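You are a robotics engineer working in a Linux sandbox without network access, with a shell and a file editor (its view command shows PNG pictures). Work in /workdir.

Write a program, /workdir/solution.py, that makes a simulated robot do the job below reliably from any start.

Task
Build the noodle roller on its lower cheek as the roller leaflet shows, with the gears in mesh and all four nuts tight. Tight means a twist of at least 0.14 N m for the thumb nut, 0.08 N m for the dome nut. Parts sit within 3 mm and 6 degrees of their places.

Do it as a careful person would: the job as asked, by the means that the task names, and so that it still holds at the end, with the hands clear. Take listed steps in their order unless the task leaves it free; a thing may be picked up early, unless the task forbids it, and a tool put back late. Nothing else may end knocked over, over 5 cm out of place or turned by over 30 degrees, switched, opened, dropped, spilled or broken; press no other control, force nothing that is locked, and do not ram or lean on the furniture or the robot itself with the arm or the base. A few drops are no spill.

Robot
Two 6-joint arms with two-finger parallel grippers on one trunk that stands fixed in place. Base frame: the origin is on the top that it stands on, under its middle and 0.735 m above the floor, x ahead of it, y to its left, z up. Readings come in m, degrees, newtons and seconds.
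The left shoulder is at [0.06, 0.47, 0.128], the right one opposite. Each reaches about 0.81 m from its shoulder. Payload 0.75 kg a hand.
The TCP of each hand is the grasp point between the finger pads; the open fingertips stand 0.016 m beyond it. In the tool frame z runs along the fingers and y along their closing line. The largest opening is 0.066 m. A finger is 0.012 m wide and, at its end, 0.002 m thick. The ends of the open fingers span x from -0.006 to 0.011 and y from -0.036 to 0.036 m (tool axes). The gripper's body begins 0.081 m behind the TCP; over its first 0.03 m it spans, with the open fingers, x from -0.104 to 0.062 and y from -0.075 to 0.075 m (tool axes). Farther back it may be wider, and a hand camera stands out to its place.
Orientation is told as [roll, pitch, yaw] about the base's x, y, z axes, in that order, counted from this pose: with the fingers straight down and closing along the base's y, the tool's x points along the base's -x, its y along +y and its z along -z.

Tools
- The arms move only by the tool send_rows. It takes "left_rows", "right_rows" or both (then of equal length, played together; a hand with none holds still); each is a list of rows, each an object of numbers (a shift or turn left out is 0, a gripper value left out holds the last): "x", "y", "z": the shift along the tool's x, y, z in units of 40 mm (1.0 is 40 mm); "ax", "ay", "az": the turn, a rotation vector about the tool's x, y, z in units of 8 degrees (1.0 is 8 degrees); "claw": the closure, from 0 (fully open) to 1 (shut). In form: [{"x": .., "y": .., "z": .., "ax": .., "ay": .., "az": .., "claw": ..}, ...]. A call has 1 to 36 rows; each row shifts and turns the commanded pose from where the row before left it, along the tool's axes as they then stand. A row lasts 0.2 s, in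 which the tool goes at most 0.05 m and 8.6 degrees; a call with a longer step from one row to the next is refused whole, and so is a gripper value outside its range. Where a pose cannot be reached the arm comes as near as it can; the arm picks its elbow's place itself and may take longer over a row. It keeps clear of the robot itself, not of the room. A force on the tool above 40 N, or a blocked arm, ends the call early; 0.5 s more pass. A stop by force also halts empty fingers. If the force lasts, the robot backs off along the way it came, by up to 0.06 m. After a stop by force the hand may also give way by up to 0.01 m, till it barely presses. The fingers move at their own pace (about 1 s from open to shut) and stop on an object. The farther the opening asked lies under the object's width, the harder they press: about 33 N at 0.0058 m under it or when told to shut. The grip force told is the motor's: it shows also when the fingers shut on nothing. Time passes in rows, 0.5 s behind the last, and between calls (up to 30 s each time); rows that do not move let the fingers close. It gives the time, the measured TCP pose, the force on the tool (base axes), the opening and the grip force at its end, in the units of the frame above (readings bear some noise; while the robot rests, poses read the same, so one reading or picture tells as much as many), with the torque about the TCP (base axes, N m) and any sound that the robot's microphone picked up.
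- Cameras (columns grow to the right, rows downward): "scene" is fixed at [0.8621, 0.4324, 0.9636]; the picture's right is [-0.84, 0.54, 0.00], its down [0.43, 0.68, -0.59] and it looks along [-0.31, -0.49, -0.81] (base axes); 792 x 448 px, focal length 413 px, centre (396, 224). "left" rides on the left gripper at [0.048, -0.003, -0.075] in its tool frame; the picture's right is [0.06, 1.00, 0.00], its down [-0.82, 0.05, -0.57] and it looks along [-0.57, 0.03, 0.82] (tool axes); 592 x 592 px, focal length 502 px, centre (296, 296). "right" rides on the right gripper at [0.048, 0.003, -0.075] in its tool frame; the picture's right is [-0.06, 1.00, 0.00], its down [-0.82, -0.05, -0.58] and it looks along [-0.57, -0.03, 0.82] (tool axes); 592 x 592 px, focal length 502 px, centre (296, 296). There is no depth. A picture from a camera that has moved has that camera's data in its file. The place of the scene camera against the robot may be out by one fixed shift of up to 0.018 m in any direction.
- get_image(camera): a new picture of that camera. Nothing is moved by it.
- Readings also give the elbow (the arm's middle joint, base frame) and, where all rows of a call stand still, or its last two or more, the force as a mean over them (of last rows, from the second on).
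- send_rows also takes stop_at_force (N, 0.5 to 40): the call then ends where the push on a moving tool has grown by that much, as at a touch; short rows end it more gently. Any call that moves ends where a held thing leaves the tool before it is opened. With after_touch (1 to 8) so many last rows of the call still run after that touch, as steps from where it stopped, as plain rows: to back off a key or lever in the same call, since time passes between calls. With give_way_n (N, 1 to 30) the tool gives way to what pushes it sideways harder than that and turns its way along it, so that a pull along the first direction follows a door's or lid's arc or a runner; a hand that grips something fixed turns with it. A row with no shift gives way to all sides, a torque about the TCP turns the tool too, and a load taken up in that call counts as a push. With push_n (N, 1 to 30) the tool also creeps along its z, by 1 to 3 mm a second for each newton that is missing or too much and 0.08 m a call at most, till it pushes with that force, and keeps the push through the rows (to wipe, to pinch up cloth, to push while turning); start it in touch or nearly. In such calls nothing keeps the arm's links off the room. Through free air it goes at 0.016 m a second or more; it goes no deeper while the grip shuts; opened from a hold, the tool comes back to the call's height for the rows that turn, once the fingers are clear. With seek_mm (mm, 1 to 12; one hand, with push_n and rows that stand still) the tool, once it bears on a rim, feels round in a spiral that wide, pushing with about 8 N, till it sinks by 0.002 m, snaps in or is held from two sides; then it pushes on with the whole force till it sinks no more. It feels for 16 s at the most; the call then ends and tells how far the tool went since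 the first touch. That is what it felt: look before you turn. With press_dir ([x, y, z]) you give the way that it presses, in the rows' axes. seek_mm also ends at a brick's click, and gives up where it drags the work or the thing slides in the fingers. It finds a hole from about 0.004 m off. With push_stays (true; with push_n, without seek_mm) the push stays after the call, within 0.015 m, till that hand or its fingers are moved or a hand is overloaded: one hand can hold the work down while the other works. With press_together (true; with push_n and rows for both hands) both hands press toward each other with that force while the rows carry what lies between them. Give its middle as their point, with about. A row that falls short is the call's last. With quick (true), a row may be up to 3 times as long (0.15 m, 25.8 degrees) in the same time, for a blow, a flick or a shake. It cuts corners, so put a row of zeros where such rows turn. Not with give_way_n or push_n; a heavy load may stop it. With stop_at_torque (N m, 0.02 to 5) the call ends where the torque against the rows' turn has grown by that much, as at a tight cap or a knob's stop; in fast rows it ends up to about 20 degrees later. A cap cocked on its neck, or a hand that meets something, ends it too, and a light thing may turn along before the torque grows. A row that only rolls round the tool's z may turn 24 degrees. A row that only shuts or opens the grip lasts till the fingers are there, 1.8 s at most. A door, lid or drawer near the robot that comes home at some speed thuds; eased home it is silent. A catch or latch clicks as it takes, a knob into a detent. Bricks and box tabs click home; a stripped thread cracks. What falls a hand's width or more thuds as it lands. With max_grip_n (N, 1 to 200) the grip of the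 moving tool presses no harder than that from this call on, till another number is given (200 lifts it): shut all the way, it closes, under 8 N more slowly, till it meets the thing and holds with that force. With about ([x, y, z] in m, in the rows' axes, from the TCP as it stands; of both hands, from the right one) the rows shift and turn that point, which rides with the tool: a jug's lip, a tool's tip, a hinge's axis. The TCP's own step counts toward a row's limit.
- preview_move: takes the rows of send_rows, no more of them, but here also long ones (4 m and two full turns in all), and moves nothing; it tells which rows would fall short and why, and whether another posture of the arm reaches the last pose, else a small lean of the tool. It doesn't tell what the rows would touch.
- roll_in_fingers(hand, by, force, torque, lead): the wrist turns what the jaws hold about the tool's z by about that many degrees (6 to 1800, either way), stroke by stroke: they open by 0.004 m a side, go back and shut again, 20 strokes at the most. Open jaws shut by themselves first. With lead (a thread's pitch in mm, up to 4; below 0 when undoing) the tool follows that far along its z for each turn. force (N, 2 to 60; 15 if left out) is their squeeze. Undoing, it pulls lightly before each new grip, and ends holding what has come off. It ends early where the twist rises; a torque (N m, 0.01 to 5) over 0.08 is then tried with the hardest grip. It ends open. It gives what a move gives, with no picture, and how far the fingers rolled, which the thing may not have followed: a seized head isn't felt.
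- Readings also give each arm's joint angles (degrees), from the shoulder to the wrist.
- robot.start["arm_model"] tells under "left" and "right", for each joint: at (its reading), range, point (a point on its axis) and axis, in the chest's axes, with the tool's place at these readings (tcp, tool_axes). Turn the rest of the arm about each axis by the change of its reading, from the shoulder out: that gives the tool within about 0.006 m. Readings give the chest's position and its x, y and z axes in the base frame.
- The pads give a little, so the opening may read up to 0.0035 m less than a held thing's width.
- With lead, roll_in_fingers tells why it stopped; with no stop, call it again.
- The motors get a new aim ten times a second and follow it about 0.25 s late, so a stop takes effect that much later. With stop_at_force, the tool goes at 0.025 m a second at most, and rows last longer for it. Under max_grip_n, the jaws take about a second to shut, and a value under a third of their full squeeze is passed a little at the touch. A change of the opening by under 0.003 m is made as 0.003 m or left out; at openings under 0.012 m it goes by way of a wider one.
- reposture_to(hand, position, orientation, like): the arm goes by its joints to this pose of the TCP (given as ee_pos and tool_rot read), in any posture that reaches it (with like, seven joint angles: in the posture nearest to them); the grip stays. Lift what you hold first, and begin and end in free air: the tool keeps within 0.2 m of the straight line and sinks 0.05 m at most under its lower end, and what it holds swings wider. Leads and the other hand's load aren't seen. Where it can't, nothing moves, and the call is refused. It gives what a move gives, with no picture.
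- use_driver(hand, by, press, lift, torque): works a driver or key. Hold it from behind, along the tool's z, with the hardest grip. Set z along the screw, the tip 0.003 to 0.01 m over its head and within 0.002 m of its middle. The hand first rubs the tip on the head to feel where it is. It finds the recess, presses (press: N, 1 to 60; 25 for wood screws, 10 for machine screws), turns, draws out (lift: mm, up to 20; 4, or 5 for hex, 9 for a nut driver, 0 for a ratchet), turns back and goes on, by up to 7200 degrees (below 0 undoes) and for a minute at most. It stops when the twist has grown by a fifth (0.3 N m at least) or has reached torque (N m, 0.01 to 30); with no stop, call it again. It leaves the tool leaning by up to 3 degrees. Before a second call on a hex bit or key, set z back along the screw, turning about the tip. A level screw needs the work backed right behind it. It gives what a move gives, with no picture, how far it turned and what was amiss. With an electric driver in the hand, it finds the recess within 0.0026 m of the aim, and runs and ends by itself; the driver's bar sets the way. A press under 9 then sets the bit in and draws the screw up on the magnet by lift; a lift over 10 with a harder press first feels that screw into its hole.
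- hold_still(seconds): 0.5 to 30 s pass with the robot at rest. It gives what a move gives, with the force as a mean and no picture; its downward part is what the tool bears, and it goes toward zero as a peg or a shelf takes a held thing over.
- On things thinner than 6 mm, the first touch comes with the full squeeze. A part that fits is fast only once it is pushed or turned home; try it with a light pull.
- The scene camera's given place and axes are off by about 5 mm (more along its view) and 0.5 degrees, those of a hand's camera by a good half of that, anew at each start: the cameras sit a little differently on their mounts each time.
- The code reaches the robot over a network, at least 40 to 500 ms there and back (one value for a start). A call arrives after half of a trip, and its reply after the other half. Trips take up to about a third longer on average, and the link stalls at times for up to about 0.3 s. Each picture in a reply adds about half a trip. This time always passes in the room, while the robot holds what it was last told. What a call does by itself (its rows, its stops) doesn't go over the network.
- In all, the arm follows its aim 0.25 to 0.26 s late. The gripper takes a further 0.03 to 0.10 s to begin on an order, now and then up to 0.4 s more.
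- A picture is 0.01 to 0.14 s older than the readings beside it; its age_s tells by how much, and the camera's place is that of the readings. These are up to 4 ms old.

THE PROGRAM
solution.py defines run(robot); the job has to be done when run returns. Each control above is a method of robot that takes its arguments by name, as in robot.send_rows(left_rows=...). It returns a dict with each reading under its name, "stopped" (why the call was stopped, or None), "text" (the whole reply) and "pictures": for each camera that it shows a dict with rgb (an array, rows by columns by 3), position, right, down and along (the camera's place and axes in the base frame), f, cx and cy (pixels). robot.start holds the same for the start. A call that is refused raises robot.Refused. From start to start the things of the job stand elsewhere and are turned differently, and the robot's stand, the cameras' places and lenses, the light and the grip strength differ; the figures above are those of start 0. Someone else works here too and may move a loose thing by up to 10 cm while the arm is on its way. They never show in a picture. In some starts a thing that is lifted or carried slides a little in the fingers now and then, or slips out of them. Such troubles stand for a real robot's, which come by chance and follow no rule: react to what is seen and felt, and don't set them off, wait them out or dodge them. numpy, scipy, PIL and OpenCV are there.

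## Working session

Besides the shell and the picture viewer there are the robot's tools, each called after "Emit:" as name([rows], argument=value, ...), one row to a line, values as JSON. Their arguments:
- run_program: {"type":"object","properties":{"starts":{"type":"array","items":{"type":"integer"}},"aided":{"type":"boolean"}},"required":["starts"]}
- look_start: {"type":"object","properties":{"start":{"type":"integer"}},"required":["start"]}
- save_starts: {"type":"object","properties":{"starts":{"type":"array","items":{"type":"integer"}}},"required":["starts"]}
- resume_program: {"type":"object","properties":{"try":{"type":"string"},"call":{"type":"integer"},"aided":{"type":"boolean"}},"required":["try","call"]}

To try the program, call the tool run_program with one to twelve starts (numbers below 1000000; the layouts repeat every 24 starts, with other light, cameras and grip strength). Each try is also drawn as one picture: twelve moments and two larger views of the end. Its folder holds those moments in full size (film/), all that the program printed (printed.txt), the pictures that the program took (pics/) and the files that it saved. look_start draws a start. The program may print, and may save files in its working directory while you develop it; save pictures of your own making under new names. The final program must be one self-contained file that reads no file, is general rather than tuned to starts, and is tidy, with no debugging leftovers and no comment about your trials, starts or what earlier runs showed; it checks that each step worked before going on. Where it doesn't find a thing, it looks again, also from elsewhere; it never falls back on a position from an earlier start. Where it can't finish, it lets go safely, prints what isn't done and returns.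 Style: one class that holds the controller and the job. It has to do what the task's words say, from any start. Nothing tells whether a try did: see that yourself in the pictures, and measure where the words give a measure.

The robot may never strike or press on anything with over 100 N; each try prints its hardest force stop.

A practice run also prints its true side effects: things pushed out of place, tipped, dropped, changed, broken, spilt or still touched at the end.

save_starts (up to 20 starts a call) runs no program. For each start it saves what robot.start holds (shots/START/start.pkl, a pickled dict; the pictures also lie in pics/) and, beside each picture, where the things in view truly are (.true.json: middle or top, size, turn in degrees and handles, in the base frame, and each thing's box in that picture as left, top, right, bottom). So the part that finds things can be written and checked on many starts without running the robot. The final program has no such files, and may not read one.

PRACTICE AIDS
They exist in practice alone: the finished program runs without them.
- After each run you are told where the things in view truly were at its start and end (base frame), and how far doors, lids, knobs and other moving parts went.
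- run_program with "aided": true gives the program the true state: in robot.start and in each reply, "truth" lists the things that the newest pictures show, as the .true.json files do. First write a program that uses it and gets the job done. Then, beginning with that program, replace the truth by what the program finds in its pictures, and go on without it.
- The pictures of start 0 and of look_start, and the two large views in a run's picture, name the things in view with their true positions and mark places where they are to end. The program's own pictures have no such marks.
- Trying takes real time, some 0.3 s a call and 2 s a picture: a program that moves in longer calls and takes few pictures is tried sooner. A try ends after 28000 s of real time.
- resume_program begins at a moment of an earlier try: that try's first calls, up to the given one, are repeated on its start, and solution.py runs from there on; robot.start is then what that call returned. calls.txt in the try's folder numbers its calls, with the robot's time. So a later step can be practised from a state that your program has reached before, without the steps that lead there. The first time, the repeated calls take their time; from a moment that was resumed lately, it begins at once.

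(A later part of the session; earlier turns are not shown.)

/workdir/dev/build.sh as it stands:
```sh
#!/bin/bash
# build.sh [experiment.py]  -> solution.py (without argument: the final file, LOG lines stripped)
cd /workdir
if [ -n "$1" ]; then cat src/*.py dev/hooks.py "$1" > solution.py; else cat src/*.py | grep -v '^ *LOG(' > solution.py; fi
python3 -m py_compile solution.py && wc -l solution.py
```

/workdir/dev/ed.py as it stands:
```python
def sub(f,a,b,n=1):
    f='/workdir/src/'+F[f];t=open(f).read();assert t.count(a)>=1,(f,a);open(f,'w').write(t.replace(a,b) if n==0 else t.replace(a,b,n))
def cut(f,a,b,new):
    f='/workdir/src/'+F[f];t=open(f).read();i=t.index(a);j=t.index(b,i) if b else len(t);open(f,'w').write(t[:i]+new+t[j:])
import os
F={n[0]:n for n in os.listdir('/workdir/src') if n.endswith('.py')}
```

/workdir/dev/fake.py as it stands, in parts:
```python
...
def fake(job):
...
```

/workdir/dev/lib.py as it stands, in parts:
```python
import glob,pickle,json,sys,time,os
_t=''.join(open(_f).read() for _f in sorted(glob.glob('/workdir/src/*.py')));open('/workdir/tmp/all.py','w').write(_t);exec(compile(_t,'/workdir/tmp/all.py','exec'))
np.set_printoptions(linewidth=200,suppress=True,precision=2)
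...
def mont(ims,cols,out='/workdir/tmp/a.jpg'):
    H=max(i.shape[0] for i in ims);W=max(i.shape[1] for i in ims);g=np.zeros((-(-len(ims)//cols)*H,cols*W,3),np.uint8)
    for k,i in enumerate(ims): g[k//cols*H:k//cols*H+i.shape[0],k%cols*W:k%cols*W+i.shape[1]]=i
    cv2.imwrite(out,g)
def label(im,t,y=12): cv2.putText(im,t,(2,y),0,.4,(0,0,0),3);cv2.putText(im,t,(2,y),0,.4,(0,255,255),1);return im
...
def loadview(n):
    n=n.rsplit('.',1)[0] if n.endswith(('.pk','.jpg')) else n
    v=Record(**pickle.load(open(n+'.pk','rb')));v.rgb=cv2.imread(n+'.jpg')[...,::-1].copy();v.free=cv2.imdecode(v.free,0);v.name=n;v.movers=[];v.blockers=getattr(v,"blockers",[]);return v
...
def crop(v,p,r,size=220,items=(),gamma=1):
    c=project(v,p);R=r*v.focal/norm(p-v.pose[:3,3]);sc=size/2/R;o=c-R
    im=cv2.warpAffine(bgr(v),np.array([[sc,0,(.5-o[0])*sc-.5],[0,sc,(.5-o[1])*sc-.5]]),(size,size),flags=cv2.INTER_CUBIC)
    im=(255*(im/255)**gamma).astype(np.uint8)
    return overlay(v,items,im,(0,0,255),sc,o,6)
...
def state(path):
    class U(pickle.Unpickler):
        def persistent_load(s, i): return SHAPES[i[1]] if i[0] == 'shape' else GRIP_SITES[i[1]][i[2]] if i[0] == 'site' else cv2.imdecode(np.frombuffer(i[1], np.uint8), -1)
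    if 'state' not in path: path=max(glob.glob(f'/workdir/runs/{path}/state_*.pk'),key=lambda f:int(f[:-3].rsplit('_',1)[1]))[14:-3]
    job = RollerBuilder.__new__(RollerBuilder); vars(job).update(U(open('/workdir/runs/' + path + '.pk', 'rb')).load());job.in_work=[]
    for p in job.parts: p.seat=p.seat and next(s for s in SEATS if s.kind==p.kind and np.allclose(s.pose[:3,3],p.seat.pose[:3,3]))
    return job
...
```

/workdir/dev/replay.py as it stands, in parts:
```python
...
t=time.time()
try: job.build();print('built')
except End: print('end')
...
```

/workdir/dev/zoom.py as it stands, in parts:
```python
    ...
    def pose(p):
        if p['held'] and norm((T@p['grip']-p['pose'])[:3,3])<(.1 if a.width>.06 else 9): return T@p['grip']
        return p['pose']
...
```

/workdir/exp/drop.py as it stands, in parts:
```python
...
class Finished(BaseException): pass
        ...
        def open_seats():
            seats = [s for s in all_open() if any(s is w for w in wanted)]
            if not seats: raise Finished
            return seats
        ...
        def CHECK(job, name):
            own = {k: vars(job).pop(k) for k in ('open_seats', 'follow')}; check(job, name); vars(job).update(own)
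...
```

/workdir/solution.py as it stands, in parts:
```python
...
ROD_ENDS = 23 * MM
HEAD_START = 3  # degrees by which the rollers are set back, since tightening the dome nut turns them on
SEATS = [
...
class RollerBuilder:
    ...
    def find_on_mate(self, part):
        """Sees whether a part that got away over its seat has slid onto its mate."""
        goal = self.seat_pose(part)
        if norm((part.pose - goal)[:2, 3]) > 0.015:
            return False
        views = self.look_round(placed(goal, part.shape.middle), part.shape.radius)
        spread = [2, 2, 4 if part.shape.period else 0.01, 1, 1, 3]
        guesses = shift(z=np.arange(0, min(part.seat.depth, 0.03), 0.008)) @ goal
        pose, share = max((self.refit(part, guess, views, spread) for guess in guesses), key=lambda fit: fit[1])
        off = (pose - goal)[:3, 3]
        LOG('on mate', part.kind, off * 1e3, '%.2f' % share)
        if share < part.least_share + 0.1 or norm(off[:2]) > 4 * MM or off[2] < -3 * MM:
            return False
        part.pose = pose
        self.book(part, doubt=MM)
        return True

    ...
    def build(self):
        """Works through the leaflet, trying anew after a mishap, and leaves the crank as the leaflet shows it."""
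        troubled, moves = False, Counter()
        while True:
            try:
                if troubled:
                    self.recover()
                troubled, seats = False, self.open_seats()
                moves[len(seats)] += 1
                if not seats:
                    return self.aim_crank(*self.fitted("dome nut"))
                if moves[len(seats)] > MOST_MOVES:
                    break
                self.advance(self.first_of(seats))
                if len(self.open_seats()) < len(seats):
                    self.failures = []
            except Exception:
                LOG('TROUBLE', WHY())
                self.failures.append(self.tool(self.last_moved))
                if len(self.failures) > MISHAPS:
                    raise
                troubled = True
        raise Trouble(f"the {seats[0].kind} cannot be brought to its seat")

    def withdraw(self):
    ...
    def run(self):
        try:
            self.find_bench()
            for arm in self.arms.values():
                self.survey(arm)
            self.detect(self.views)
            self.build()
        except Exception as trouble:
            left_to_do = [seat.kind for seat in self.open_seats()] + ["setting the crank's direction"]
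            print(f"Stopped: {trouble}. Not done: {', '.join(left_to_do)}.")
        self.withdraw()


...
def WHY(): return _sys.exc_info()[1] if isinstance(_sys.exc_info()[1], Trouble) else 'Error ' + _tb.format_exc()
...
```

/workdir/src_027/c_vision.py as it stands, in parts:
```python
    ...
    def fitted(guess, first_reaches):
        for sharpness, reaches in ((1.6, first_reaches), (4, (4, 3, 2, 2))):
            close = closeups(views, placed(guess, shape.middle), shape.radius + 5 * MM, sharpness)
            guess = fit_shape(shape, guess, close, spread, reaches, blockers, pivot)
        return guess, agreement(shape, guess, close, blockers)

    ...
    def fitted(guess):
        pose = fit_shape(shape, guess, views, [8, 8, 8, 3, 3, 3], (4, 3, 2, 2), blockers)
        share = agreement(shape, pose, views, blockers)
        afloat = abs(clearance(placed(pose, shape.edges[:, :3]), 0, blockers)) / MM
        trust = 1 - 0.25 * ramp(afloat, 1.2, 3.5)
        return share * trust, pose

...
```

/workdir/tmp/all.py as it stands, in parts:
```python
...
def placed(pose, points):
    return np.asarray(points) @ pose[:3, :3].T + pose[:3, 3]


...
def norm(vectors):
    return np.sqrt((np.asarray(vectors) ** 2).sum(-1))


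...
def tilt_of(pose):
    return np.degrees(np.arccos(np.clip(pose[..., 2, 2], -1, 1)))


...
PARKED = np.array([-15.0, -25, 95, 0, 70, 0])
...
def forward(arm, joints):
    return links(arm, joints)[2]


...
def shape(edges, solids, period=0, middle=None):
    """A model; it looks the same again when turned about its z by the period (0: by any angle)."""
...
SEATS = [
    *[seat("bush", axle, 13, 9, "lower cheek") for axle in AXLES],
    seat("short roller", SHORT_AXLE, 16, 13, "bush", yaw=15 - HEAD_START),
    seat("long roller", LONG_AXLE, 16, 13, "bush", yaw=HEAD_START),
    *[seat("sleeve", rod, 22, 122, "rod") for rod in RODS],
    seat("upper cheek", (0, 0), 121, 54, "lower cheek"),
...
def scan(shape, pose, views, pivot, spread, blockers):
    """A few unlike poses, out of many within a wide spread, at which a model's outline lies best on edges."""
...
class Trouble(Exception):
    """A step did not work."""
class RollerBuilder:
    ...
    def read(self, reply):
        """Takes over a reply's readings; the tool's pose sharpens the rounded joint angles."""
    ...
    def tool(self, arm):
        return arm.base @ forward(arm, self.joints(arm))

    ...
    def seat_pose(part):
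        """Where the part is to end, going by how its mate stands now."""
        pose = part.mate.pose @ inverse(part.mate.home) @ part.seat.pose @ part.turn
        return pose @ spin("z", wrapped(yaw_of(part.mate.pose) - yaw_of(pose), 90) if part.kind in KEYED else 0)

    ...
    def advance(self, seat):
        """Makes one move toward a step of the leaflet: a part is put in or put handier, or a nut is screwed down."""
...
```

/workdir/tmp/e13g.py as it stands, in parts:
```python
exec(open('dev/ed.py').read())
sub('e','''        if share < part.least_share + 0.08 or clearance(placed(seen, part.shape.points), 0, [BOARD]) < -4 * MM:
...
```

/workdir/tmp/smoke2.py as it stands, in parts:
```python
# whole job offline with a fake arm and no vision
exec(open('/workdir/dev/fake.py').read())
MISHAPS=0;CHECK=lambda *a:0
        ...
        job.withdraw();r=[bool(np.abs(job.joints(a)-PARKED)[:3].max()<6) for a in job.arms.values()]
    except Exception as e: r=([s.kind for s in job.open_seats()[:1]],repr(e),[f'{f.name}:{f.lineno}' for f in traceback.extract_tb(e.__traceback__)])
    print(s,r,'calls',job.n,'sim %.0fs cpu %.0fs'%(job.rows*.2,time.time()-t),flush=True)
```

```bash
cd /workdir; rm -rf runs/*/pics; for s in 110 111 112 113 114 115; do echo == $s; sed -n '/LET GO/,$p' runs/028_start$s/log.txt | grep -v -E ' low | see ' | cut -c1-130 | head -$([ $s = 113 ] && echo 42 || echo 13); done
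```

```text
== 110
[104 162s] LET GO [ -38.03 -245.66  157.46]
[106 166s] TROUBLE let go
[117 184s] confirm sleeve [ 0.96  0.18 -0.11 -1.55  2.18  1.84] 0.36
[117 184s] detect sleeve 0.83 [ -10. -256.   21.]
[122 199s] pick sleeve right L45 c4  [-0.34 -0.03  0.01] 0.69
[127 205s] grip sleeve [-0.05  0.42 -0.    0.21 -0.02  0.17] 0.82 0.0146
[131 211s] grip sleeve [ 0.11 -0.93  0.   -1.26 -0.2  -3.45] 0.73 0.0146
[134 214s] grip sleeve [-0.15  0.06 -0.   -0.14 -0.01 -0.38] 0.75 0.0146
[146 232s] seated sleeve [ 0.35 -0.26  0.06] yaw -0.3
[146 232s] DONE
[146 232s] CHECK end
== 111
[104 154s] LET GO [ -24.54 -156.95  214.74]
[105 156s]   !! send_rows ['heard: thud']
[106 157s] TROUBLE let go
[108 162s] TROUBLE look the right arm cannot go there
[114 172s] confirm sleeve [ 4.86 -4.67  0.1   3.54  5.71 -0.8 ] 0.37
[114 172s] detect sleeve 0.88 [ -22. -152.   21.]
[119 186s] pick sleeve right L45 c4  [-0.25  0.01  0.01] 0.79
[127 194s] grip sleeve [ 0.04  0.07 -0.   -0.19 -0.04  0.04] 0.75 0.0148
[131 200s] grip sleeve [-0.07  0.24 -0.   -0.04 -0.04 -0.13] 0.81 0.0148
[144 218s] seated sleeve [-0.65 -0.39  0.13] yaw 0.1
[144 218s] DONE
[144 218s] CHECK end
== 112
[107 178s] LET GO [  -9.94 -118.47  259.19]
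[108 179s]   !! send_rows ['heard: thud']
[109 180s] TROUBLE let go
[111 185s] TROUBLE look the right arm cannot go there
[117 196s] confirm sleeve [ -4.31   1.71 -20.79   8.3    7.19 -13.45] 0.46
[117 196s] detect sleeve 0.75 [-58. -92.  21.]
[122 211s] pick sleeve right L48 c6  [-0.15  0.15  0.03] 0.78
[129 219s] grip sleeve [ 0.26  0.42 -0.    0.22  0.   -0.04] 0.79 0.0146
[134 227s] grip sleeve [ 0.01  0.05 -0.    0.05  0.01  0.16] 0.70 0.0146
[150 252s] seated sleeve [ 0.38 -0.02 -0.03] yaw 0.8
[150 252s] DONE
[150 252s] CHECK end
== 113
[102 165s] LET GO [  5.64 -84.58 287.96]
[103 166s]   !! send_rows ['heard: thud']
[104 168s] TROUBLE let go
[106 173s] TROUBLE look the right arm cannot go there
[112 189s] confirm sleeve [-1.02 -0.09 -0.01  0.41 -1.32  1.48] 0.00
[112 189s] detect sleeve 0.64 [110. -80.  21.]
[117 201s] pick sleeve right L42 c4  [-0.18 -0.42  0.03] 0.76
[123 208s] grip sleeve [ 0.28  0.43 -0.    0.17 -0.01  0.45] 0.91 0.0148
[123 208s] trim 3 3.9121693291028805 5.688557289320046
[127 214s] grip sleeve [ 0.67  0.38  0.   -0.2   0.11 -0.72] 0.61 0.0148
[140 238s] seated sleeve [ -0.05  -0.63 100.67] yaw 0.4
[153 265s] seated sleeve [  0.09  -0.59 101.23] yaw 0.4
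[166 292s] seated sleeve [  0.2  -0.4 103.3] yaw 0.6
[166 292s] TROUBLE the sleeve does not go home
[176 312s] on mate sleeve [  4.   -15.4    0.05] 0.84
[185 334s] confirm sleeve [-1.93 -0.24 20.86 -0.63  0.05 -4.39] 0.85
[190 346s] pick sleeve right L48 c6  [-0.57 -0.16  0.01] 0.79
[195 352s] grip sleeve [-0.07  0.38  0.   -0.04  0.   -0.05] 0.79 0.0144
[199 358s] grip sleeve [-0.15 -1.61  0.   -0.54 -0.17 -0.33] 0.64 0.0144
[214 385s] seated sleeve [-0.48 -0.3   0.29] yaw 0.1
[214 385s] DONE
[214 385s] CHECK end
== 114
[105 200s] LET GO [   6.87 -215.03  182.39]
[107 203s] TROUBLE let go
[118 224s] confirm sleeve [  3.17  -1.56   9.91   1.83   0.66 -23.91] 0.35
[118 224s] detect sleeve 0.45 [ 114. -256.   21.]
[118 224s] detect sleeve 0.87 [  10. -200.   21.]
[123 241s] pick sleeve right L45 c4  [-0.22  0.24  0.01] 0.66
[129 249s] grip sleeve [-0.29 -0.07  0.   -0.11 -0.11  0.17] 0.71 0.0148
[133 255s] grip sleeve [-0.02  0.19  0.    0.18 -0.03  0.55] 0.82 0.0148
[147 281s] seated sleeve [-0.25 -0.03  0.3 ] yaw 0.1
[147 281s] DONE
[147 281s] CHECK end
== 115
[157 280s] LET GO [  80.08 -243.46  354.98]
[158 282s]   !! send_rows ['heard: thud']
[159 283s] TROUBLE let go
[170 309s] confirm short roller [-0.  0. -0.  0.  0. -0.] 0.00
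[170 309s] detect short roller 0.44 [ 250. -336.   21.]
[170 309s] detect short roller 0.71 [ 118. -284.   21.]
[175 328s] pick short roller right L42 c28  [-0.47  0.51  0.08] 0.82
[181 335s] grip short roller [-0.4  -0.12  1.39 -0.22 -0.    0.42] 0.85 0.0272
[186 346s] grip short roller [-0.22  0.48 -1.77 -0.25 -0.16  0.21] 0.72 0.0272
[197 359s] seated short roller [ 0.66 -1.4  -0.15] yaw 0.3
[197 359s] DONE
[197 359s] CHECK end
```

```bash
cd /workdir && cat > tmp/sl.py <<'E'
exec(open('/workdir/dev/fake.py').read())
MISHAPS=0;CHECK=lambda *a:0
_L=LOG
LOG=lambda *a,**k:a and a[0] in ('pick','TROUBLE','seated') and _L('  ',*a)
for s in sys.argv[1:]:
    job=state('028_start'+s)
    print(s,[((placed(p.pose,p.shape.middle)*1e3).round(),p.pose[:3,2].round(2)) for p in job.parts if p.kind=='sleeve' and tilt_of(p.pose)>3])
    for p in job.parts:
        if p.kind=='sleeve' and p.home is not None: p.home=None
    for st in SEATS[:6]:
        p=min((p for p in job.parts if p.kind==st.kind and p.home is None),key=lambda p:tilt_of(p.pose))
        p.seat,p.turn,p.tight=st,np.eye(4),True;p.mate=min(job.fitted(st.mate), key=lambda mate: norm((mate.home - st.pose)[:3, 3]));p.pose=p.home=st.pose
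    for a in job.arms.values(): a.told=PARKED.copy();a.aim=forward(a,a.told)
    fake(job);t=time.time();job.robot.Refused=KeyError;job.reply=dict(job.reply);job.failures=[];job.assembly=np.eye(4)
    job.snapshot=lambda a:Record();job.refit=lambda p,pose,*a:(pose,.8);job.synchronise=lambda a:0
    def inspect(arm,p):
        p.pose=job.tool(arm)@p.grip if p.holder else job.seat_pose(p)
        for m in job.fitted(): m.pose=m.home
        return .8
    job.inspect=inspect
    def sb(turn): raise Trouble('search')
    job.search_bench=sb
    try:
        while job.open_seats()[0].kind=='sleeve': job.advance(job.open_seats()[0])
    except Exception as e: print(repr(e),[f'{f.name}:{f.lineno}' for f in traceback.extract_tb(e.__traceback__)])
    print(time.time()-t)
E
(OMP_NUM_THREADS=1 timeout 300 python3 tmp/sl.py 110 111 > tmp/o1 2>&1) & OMP_NUM_THREADS=1 timeout 300 python3 tmp/sl.py 112 114 > tmp/o2 2>&1; wait; cat tmp/o1 tmp/o2 | cut -c1-250 | head -40; sed -n '/^def at_rest/,/^def /p' src/c_vision.py; sed -n '590,608p' src/c_vision.py
```

```text
110 [(array([  19., -258.,   31.]), array([-0.97, -0.  , -0.23]))]
Traceback (most recent call last):
  File "/workdir/tmp/sl.py", line 14, in <module>
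    fake(job);t=time.time();job.robot.Refused=KeyError;job.reply=dict(job.reply);job.failures=[];job.assembly=np.eye(4)
                            ^^^^^^^^^^^^^^^^^
AttributeError: 'NoneType' object has no attribute 'Refused' and no __dict__ for setting new attributes
112 [(array([-67., -87.,  20.]), array([-0.87,  0.49, -0.02]))]
Traceback (most recent call last):
  File "/workdir/tmp/sl.py", line 14, in <module>
    fake(job);t=time.time();job.robot.Refused=KeyError;job.reply=dict(job.reply);job.failures=[];job.assembly=np.eye(4)
                            ^^^^^^^^^^^^^^^^^
AttributeError: 'NoneType' object has no attribute 'Refused' and no __dict__ for setting new attributes
def at_rest(shape, pose):
    """A fitted pose, set exactly level on the board or the table where it nearly is so."""
    middle, tilt = placed(pose, shape.middle), tilt_of(pose)
    reversible = shape is SHAPES["gear"] or shape is SHAPES["upper cheek"] or shape is SHAPES["sleeve"]
    if reversible and pose[2, 2] < pose[0, 2] / 3 - 1e-6:
        return at_rest(shape, pose @ shift(z=2 * shape.middle[2]) @ spin("x", 180))
    if not shape.period:
        pose = shift(*middle) @ spin("z", heading(pose[:3, 2])) @ spin("y", tilt) @ shift(*-shape.middle)
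    level = shift(*middle) @ spin("z", yaw_of(pose)) @ spin("x", 180 * (tilt > 90)) @ shift(*-shape.middle)
    for ground in (0, BOARD_TOP):
        drop = placed(level, shape.edges[:, :3])[:, 2].min() - ground
        if abs(wrapped(tilt, 180)) < 9 and abs(drop) < 1.5 * MM:
            return shift(z=-drop) @ level
    return pose


def resting(shape, attitude, place):
    return [spin("z", yaw) @ spin("y", pitch) @ spin("x", roll) for pitch, roll in leans for yaw in range(0, 360, step)]


ANY_WAY = [round_attitudes([0, 180]), round_attitudes(range(15, 180, 15))]
CRANK_UP = long_attitudes([(12, 0), (0, 0), (26, 0)])
CRANK_OVER = long_attitudes([(pitch, roll) for pitch in (-12, 0, 12) for roll in (-95, 95)] + [(-12, 0)])
LYING = [long_attitudes([(90, 0)], 4), long_attitudes([(82, 0), (73, 0), (98, 0), (107, 0)], 4)]
ATTITUDES = {
    "bush": ANY_WAY, "dome nut": ANY_WAY, "thumb nut": ANY_WAY, "crank": [CRANK_UP, CRANK_OVER],
    "gear": [round_attitudes([0], (0, 7.5, 15, 22.5)), round_attitudes([15, 30, 45, 60, 75, 90], (0, 10, 20))],
    "sleeve": [LYING[0][:45], LYING[1][:180]], "short roller": LYING, "long roller": LYING,
}
TALL = ("sleeve", "short roller", "long roller")
MATERIALS = {"red": ["upper cheek"], "white": ["gear"], "black": ["sleeve", "thumb nut"], "brass": ["bush", "dome nut"],
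             "steel": ["crank", "long roller", "short roller"]}
ON_SIDE = long_attitudes([(90, 0)], 30)
RESTS = {**dict.fromkeys(["bush", "thumb nut", "dome nut", "sleeve", "gear"], [np.eye(4)] + ON_SIDE),
         "crank": long_attitudes([(11, 0), (0, 89), (0, -89)], 30),
         "short roller": ON_SIDE, "long roller": ON_SIDE, "upper cheek": [np.eye(4)]}
```

```bash
cd /workdir && cat > tmp/q.py <<'E'
exec(open('/workdir/dev/lib.py').read())
ims=[]
for s,n in ((110,114),(111,114),(112,117),(114,115)):
    job=state(f'028_start{s}');p=max((p for p in job.parts if p.kind=='sleeve'),key=lambda p:min(tilt_of(p.pose),180-tilt_of(p.pose)))
    fs=[f for f in sorted(glob.glob(f'/workdir/runs/028_start{s}/v/*.pk')) if int(f[-7:-3])<=n]
    v=loadview(fs[-1]);ims.append(label(crop(v,placed(p.pose,p.shape.middle),.1,380,[('sleeve',p.pose)],.8),str(s)))
mont(ims,4)
E
OMP_NUM_THREADS=1 python3 tmp/q.py
```

```text
(no output)
```

View /workdir/tmp/a.jpg

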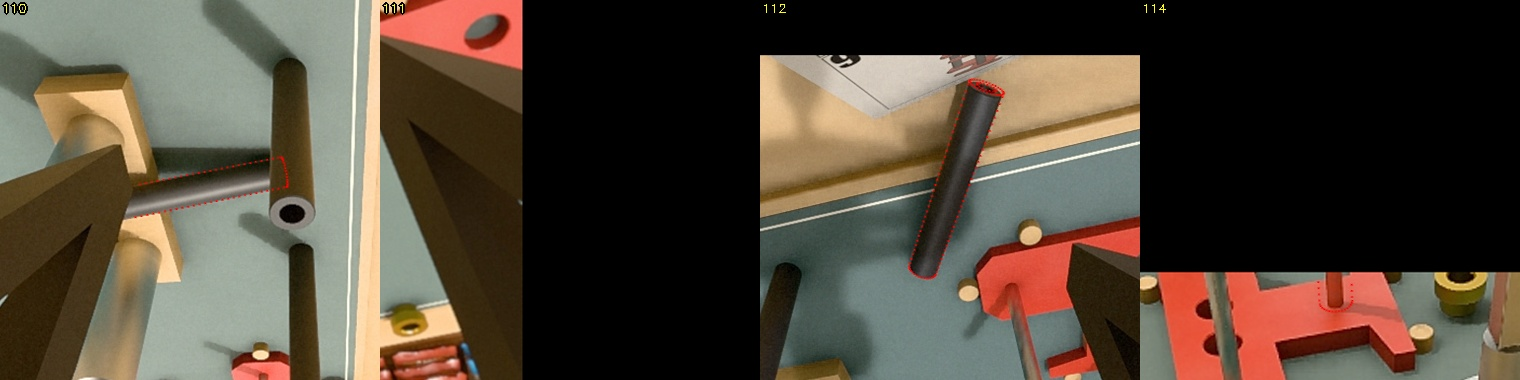

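```bash
cd /workdir && cat dev/fake.py | cut -c1-200; sed -i 's/fake(job);t=time.time();job.robot.Refused=KeyError;/job.robot=Record();fake(job);t=time.time();/' tmp/sl.py; (OMP_NUM_THREADS=1 timeout 300 python3 tmp/sl.py 110 > tmp/o1 2>&1) & OMP_NUM_THREADS=1 timeout 300 python3 tmp/sl.py 112 > tmp/o2 2>&1; wait; cat tmp/o1 tmp/o2 | cut -c1-250 | head -40
```

```text
exec(open('/workdir/dev/lib.py').read())
import traceback
rng=np.random.default_rng(0)
def fake(job):
    job.n=job.rows=0
    for a in job.arms.values(): a.tb=rng.uniform(.75,1.3,6);a.b0=rng.normal(0,[.08,.2,.2,.07,.1,.07]);a.told=PARKED.copy();a.in_step=True;a.squeeze=0;a.friction=np.zeros((6,2));a.doubt=FRICTION_DOUBT;
    def send(arm,aims,**k):
        job.n+=1;job.last_moved=arm;job.rows+=4
        for A in aims:
            if np.isscalar(A):
                job.rows+=5;fn=[f.name for f in traceback.extract_stack()]
                arm.width=(max(A,THREADS[job.open_seats()[0].kind].width-.001) if {'run_down','tighten','start_thread'}&set(fn) else A) or (.016 if k.get('max_grip_n')==12 else job.in_work[0].site.wid
            job.rows+=len(job.rows_to(arm,A))
            N=twist(np.r_[rng.normal(0,np.radians(.1),3),rng.normal(0,.0003,3)])
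            m=joint_margin(backward(arm,A))
            if m<-4: print('   margin %.1f'%m,[s.kind for s in job.open_seats()[:1]],[f.name for f in traceback.extract_stack()[-5:-1]],backward(arm,A))
            c=backward(arm,A@N);g=jacobian(arm,c,(0,0,-.1))[5];c=c-LEAD-LEAD_PER_LEVER*g-arm.b0;b=arm.tb*(DEAD_BAND-BAND_PER_LEVER*g);arm.told=np.clip(arm.told,c-b,c+b)
    job.send=send
110 [(array([  19., -258.,   31.]), array([-0.97, -0.  , -0.23]))]
   pick sleeve right L65 c14  [0. 0. 0.] 0.80
   seated sleeve [0. 0. 0.] yaw 0.0
1.232436180114746
112 [(array([-67., -87.,  20.]), array([-0.87,  0.49, -0.02]))]
   pick sleeve right L-93 c25  [0. 0. 0.] 0.80
   seated sleeve [0. 0. 0.] yaw 0.0
4.569149017333984
```

```bash
cd /workdir && cat > tmp/e.py <<'E'
exec(open('dev/ed.py').read())
sub('g','if norm((part.pose - goal)[:2, 3]) > 0.015:','if norm((part.pose - goal)[:2, 3]) > 0.035:')
sub('i','''            except Exception:
                LOG('TROUBLE', WHY())
''','''            except Exception as trouble:
                LOG('TROUBLE', WHY())
''')
sub('i','''                    raise
                troubled = True
''','''                    raise
                print(f"Trying again: {trouble}.")
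                troubled = True
''')
E
python3 tmp/e.py; dev/build.sh; python3 dev/lint.py solution.py; grep -n -E 'LOG|CHECK|DIFF|WHY|open\(|truth' solution.py | head; head -40 solution.py; OMP_NUM_THREADS=1 python3 -c "
import solution,pickle
print(solution.RollerBuilder)"
```

```text
2523 solution.py
undefined set()
unused global ['_', '__init__']
attr never read {None}
2524 lines; >120: 1 >125: 0 125
"""Builds the noodle roller with two tilted hands, by fitting part models to the hand cameras' pictures.

Poses are 4x4 matrices in metres, angles are degrees. The working frame is the roller board's: its origin
is on the table under the middle of the lower cheek's bush holes, and x points to the cheek's foot.
"""
from collections import Counter
from contextlib import suppress
from functools import partial
from itertools import product
from types import SimpleNamespace as Record

import cv2
import numpy as np
from scipy.optimize import least_squares
from scipy.spatial import ConvexHull
from scipy.spatial.transform import Rotation

MM = 1e-3
HANDS = ("left", "right")
SIDE = {"left": -1, "right": 1}


# ---------------------------------------------------------------- frames

def shift(x=0.0, y=0.0, z=0.0):
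    x, y, z = np.broadcast_arrays(x, y, z)
    pose = np.tile(np.eye(4), x.shape + (1, 1))
    pose[..., 0, 3], pose[..., 1, 3], pose[..., 2, 3] = x, y, z
    return pose


def spin(axis, degrees):
    angle = np.radians(degrees)
    i, j = {"x": (1, 2), "y": (2, 0), "z": (0, 1)}[axis]
    pose = np.zeros(np.shape(angle) + (4, 4)) + np.eye(4)
    pose[..., i, i] = pose[..., j, j] = np.cos(angle)
    pose[..., j, i], pose[..., i, j] = np.sin(angle), -np.sin(angle)
    return pose


<class 'solution.RollerBuilder'>
```

```bash
cd /workdir && sed -i "s|^_t=''.join(open(_f).read() for _f in sorted(glob.glob('/workdir/src/\*.py')))|_t=''.join(open(_f).read() for _f in sorted(glob.glob('/workdir/solution.py' if 'FINAL' in os.environ else '/workdir/src/*.py')))|" dev/lib.py && head -2 dev/lib.py | cut -c1-150; awk 'length>120' solution.py; (FINAL=1 OMP_NUM_THREADS=1 timeout 300 python3 tmp/smoke.py 20 2>&1 | tail -3) & (sleep 5; FINAL=1 OMP_NUM_THREADS=1 timeout 200 python3 dev/replay.py 027_start92 117 200 2>&1 | tail -3); wait; rm -rf src_029; cp -r src src_029; cp solution.py tmp/solution_029.py
```

```text
import glob,pickle,json,sys,time,os
_t=''.join(open(_f).read() for _f in sorted(glob.glob('/workdir/solution.py' if 'FINAL' in os.environ else '/workdir/src/*.py')));open('/workdir/tmp/a
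        wider = (fitted(guess, (4, 3, 3)) for guess in scan(shape, pose, views, pivot, 3 * spread * (spread >= 1), blockers))
Trying again: the short roller is not where it was.
end
[202] 66.29139614105225
20 [True, True] calls 565 sim 1288s cpu 101s
```

```bash
cd /workdir && python3 - <<'E'
exec(open('dev/ed.py').read())
sub('c','''        wider = (fitted(guess, (4, 3, 3)) for guess in scan(shape, pose, views, pivot, 3 * spread * (spread >= 1), blockers))
''','''        guesses = scan(shape, pose, views, pivot, 3 * spread * (spread >= 1), blockers)
        wider = (fitted(guess, (4, 3, 3)) for guess in guesses)
''')
E
dev/build.sh; sed -n '/^\[117 /,/^\[175 /p' runs/027_start92/log.txt | cut -c1-120 | head -24; L=pick,grip,seated,TROUBLE,trim OMP_NUM_THREADS=1 timeout 200 python3 dev/replay.py 027_start92 117 165 2>&1 | head -20
```

```text
2524 solution.py
[117 194s] see [-0.16 -0.13 -0.    0.13  0.02 -0.09] 0.77 A [-0.01 -0.01 -0.18  0.4   0.13 -0.05] O [ 0.58  0.43 -0.41] 
[117 194s] seated bush [ 0.27 -0.48  0.02] yaw 0.3
[117 194s] CHECK bush
[121 213s] pick bush left L-57 c11  [ 0.57 -0.83  0.13] 0.74
[129 221s] grip bush [-0.26 -0.08  0.   -0.92 -0.    0.58] 0.75 0.0236
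[133 226s] grip bush [-0.03  0.32 -0.    0.61 -0.25 -0.14] 0.80 0.0236
[133 226s] see [-0.09 -0.06  0.   -0.5   0.15  0.07] 0.79 A [ 0.04 -0.21 -0.1   0.08  0.12  0.3 ] O [0.17 0.3  0.31] M [
[135 230s]  low 8 0 0.0 [0.15 0.49 2.93]
[136 231s]  low 8 0 0.0 [ 0.02 -0.23  0.12]
[141 234s] see [ 0.43 -0.25 -0.   -0.21  0.18  0.14] 0.77 A [-0.03 -0.14 -0.08  0.43  0.16  0.05] O [0.57 0.28 0.12] M [
[141 234s] seated bush [0.26 0.15 0.07] yaw -0.0
[141 234s] CHECK short roller
[147 248s] pick short roller right L33 c6  [-0.1  -0.15  0.03] 0.77
[154 255s] grip short roller [ 0.21  0.73 -1.6   0.14 -0.21 -0.41] 0.73 0.0112
[158 261s] grip short roller [ 0.23 -0.12 -1.29  0.   -0.04 -0.96] 0.69 0.0112
[158 261s] see [ 0.05 -0.55  1.17  0.01  0.07  0.2 ] 0.74 A [-0.11 -0.1  -0.09 -0.38 -0.58  0.24] O [-0.47 -0.64  0.19] 
[162 268s]  low 8 0 0.0 [-0.39  2.21 12.75]
[163 272s]  low 2 2 1.3 [-2.28 -1.84  3.61]
[164 273s]  low 8 0 0.0 [ 0.83 -0.14 -1.23]
[169 277s] see [ 0.05 -0.08  0.14  0.03  0.   -0.06] 0.80 A [-0.09 -0.08 -0.16 -0.33 -0.3  -0.19] O [-0.15 -0.1  -0.05] 
[169 277s] seated short roller [ 1.34 -0.25 -0.14] yaw 0.0
[169 277s] CHECK long roller
[174 292s] pick long roller right L45 c8  [-0.18 -0.22  0.01] 0.74
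[182 300s] grip long roller [ 0.53  0.34 -0.57  0.01 -0.02  0.01] 0.74 0.0112
121 pick bush left L-57 c11  [ 0.58 -0.85  0.12] 0.74
129 grip bush [-0.26 -0.07  0.   -0.94 -0.    0.59] 0.75 0.0236
133 grip bush [-0.02  0.3  -0.    0.62 -0.25 -0.14] 0.79 0.0236
141 seated bush [0.27 0.14 0.07] yaw -0.0
147 pick short roller right L36 c6  [-0.1  -0.15  0.03] 0.76
154 grip short roller [ 0.09  3.12 -2.62  0.27 -0.08  0.9 ] 0.64 0.0112
154 TROUBLE the right arm finds no free way
Trying again: the right arm finds no free way.
157 grip short roller [ 0.18 -0.03 -0.59 -0.    0.01 -1.36] 0.59 0.0112
157 TROUBLE the right hand has come down on something
Trying again: the right hand has come down on something.
158 grip short roller [ 0.08 -0.19 -0.08 -1.06  0.   -1.13] 0.75 0.0112
end
[165] 35.988073110580444
```

```bash
cd /workdir && sed -e 's/        job.build()/        while "roller" in job.open_seats()[0].kind: job.advance(job.open_seats()[0])/' -e 's/job.withdraw();r=.*/r="ok"/' tmp/smoke.py > tmp/smoke3.py; (DOME=2 L=pick OMP_NUM_THREADS=1 timeout 400 python3 tmp/smoke3.py $(seq 0 11) > tmp/o1 2>&1) & sleep 3; DOME=2 L=pick OMP_NUM_THREADS=1 timeout 400 python3 tmp/smoke3.py $(seq 12 23) > tmp/o2 2>&1; wait; cat tmp/o1 tmp/o2 | sed -E 's/\[0. 0. 0.\] 0.80//; s/ +pick //; s/calls.*/\n/' | tr -d '\n' | sed -E 's/ok /ok\n/g' | cut -c1-200; sed 's/^HEAD_START = 3/HEAD_START = 0/' -i solution.py; FINAL=1 OMP_NUM_THREADS=1 timeout 200 python3 dev/replay.py 027_start92 141 230 2>&1 | head; dev/build.sh; grep '^HEAD_START' solution.py
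```

```text
short roller right L24 c5  long roller right L42 c7  0 ok
short roller right L33 c5  long roller right L45 c8  1 ok
short roller right L27 c5  long roller right L42 c7  2 ok
short roller right L11 c4  long roller right L45 c6  3 ok
short roller right L30 c5  long roller right L42 c8  4 ok
short roller right L18 c4  long roller right L45 c6  5 ok
short roller right L11 c4  long roller right L45 c6  6 ok
short roller right L24 c5  long roller right L42 c6  7 ok
short roller right L27 c5  long roller right L48 c7  8 ok
short roller right L11 c4  long roller right L45 c6  9 ok
short roller right L3 c4  long roller right L6 c6  10 ok
short roller right L9 c4  long roller right L45 c6  11 ok
short roller right L24 c5  long roller right L42 c7  12 ok
short roller right L9 c4  long roller right L45 c6  13 ok
short roller right L36 c6  long roller right L45 c9  14 ok
short roller right L9 c4  long roller right L45 c6  15 ok
short roller right L27 c5  long roller right L39 c7  16 ok
short roller right L33 c5  long roller right L45 c8  17 ok
short roller right L9 c4  long roller right L45 c6  18 ok
short roller right L11 c4  long roller right L45 c6  19 ok
short roller right L36 c6  long roller right L45 c9  20 ok
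short roller right L24 c5  long roller right L45 c6  21 ok
short roller right L27 c5  long roller right L56 c7  22 ok
short roller right L21 c5  long roller right L45 c6  23 ok
end
[230] 15.023864984512329
2524 solution.py
HEAD_START = 3  # degrees by which the rollers are set back, since tightening the dome nut turns them on
```

```bash
cd /workdir && rm -rf src_029 && cp -r src src_029 && cp solution.py tmp/solution_029.py && python3 dev/lint.py solution.py && md5sum solution.py
```

```text
undefined set()
unused global ['_', '__init__']
attr never read {None}
2525 lines; >120: 0 >125: 0 120
ff079c7294d11082281f55707e5847ab  solution.py
```

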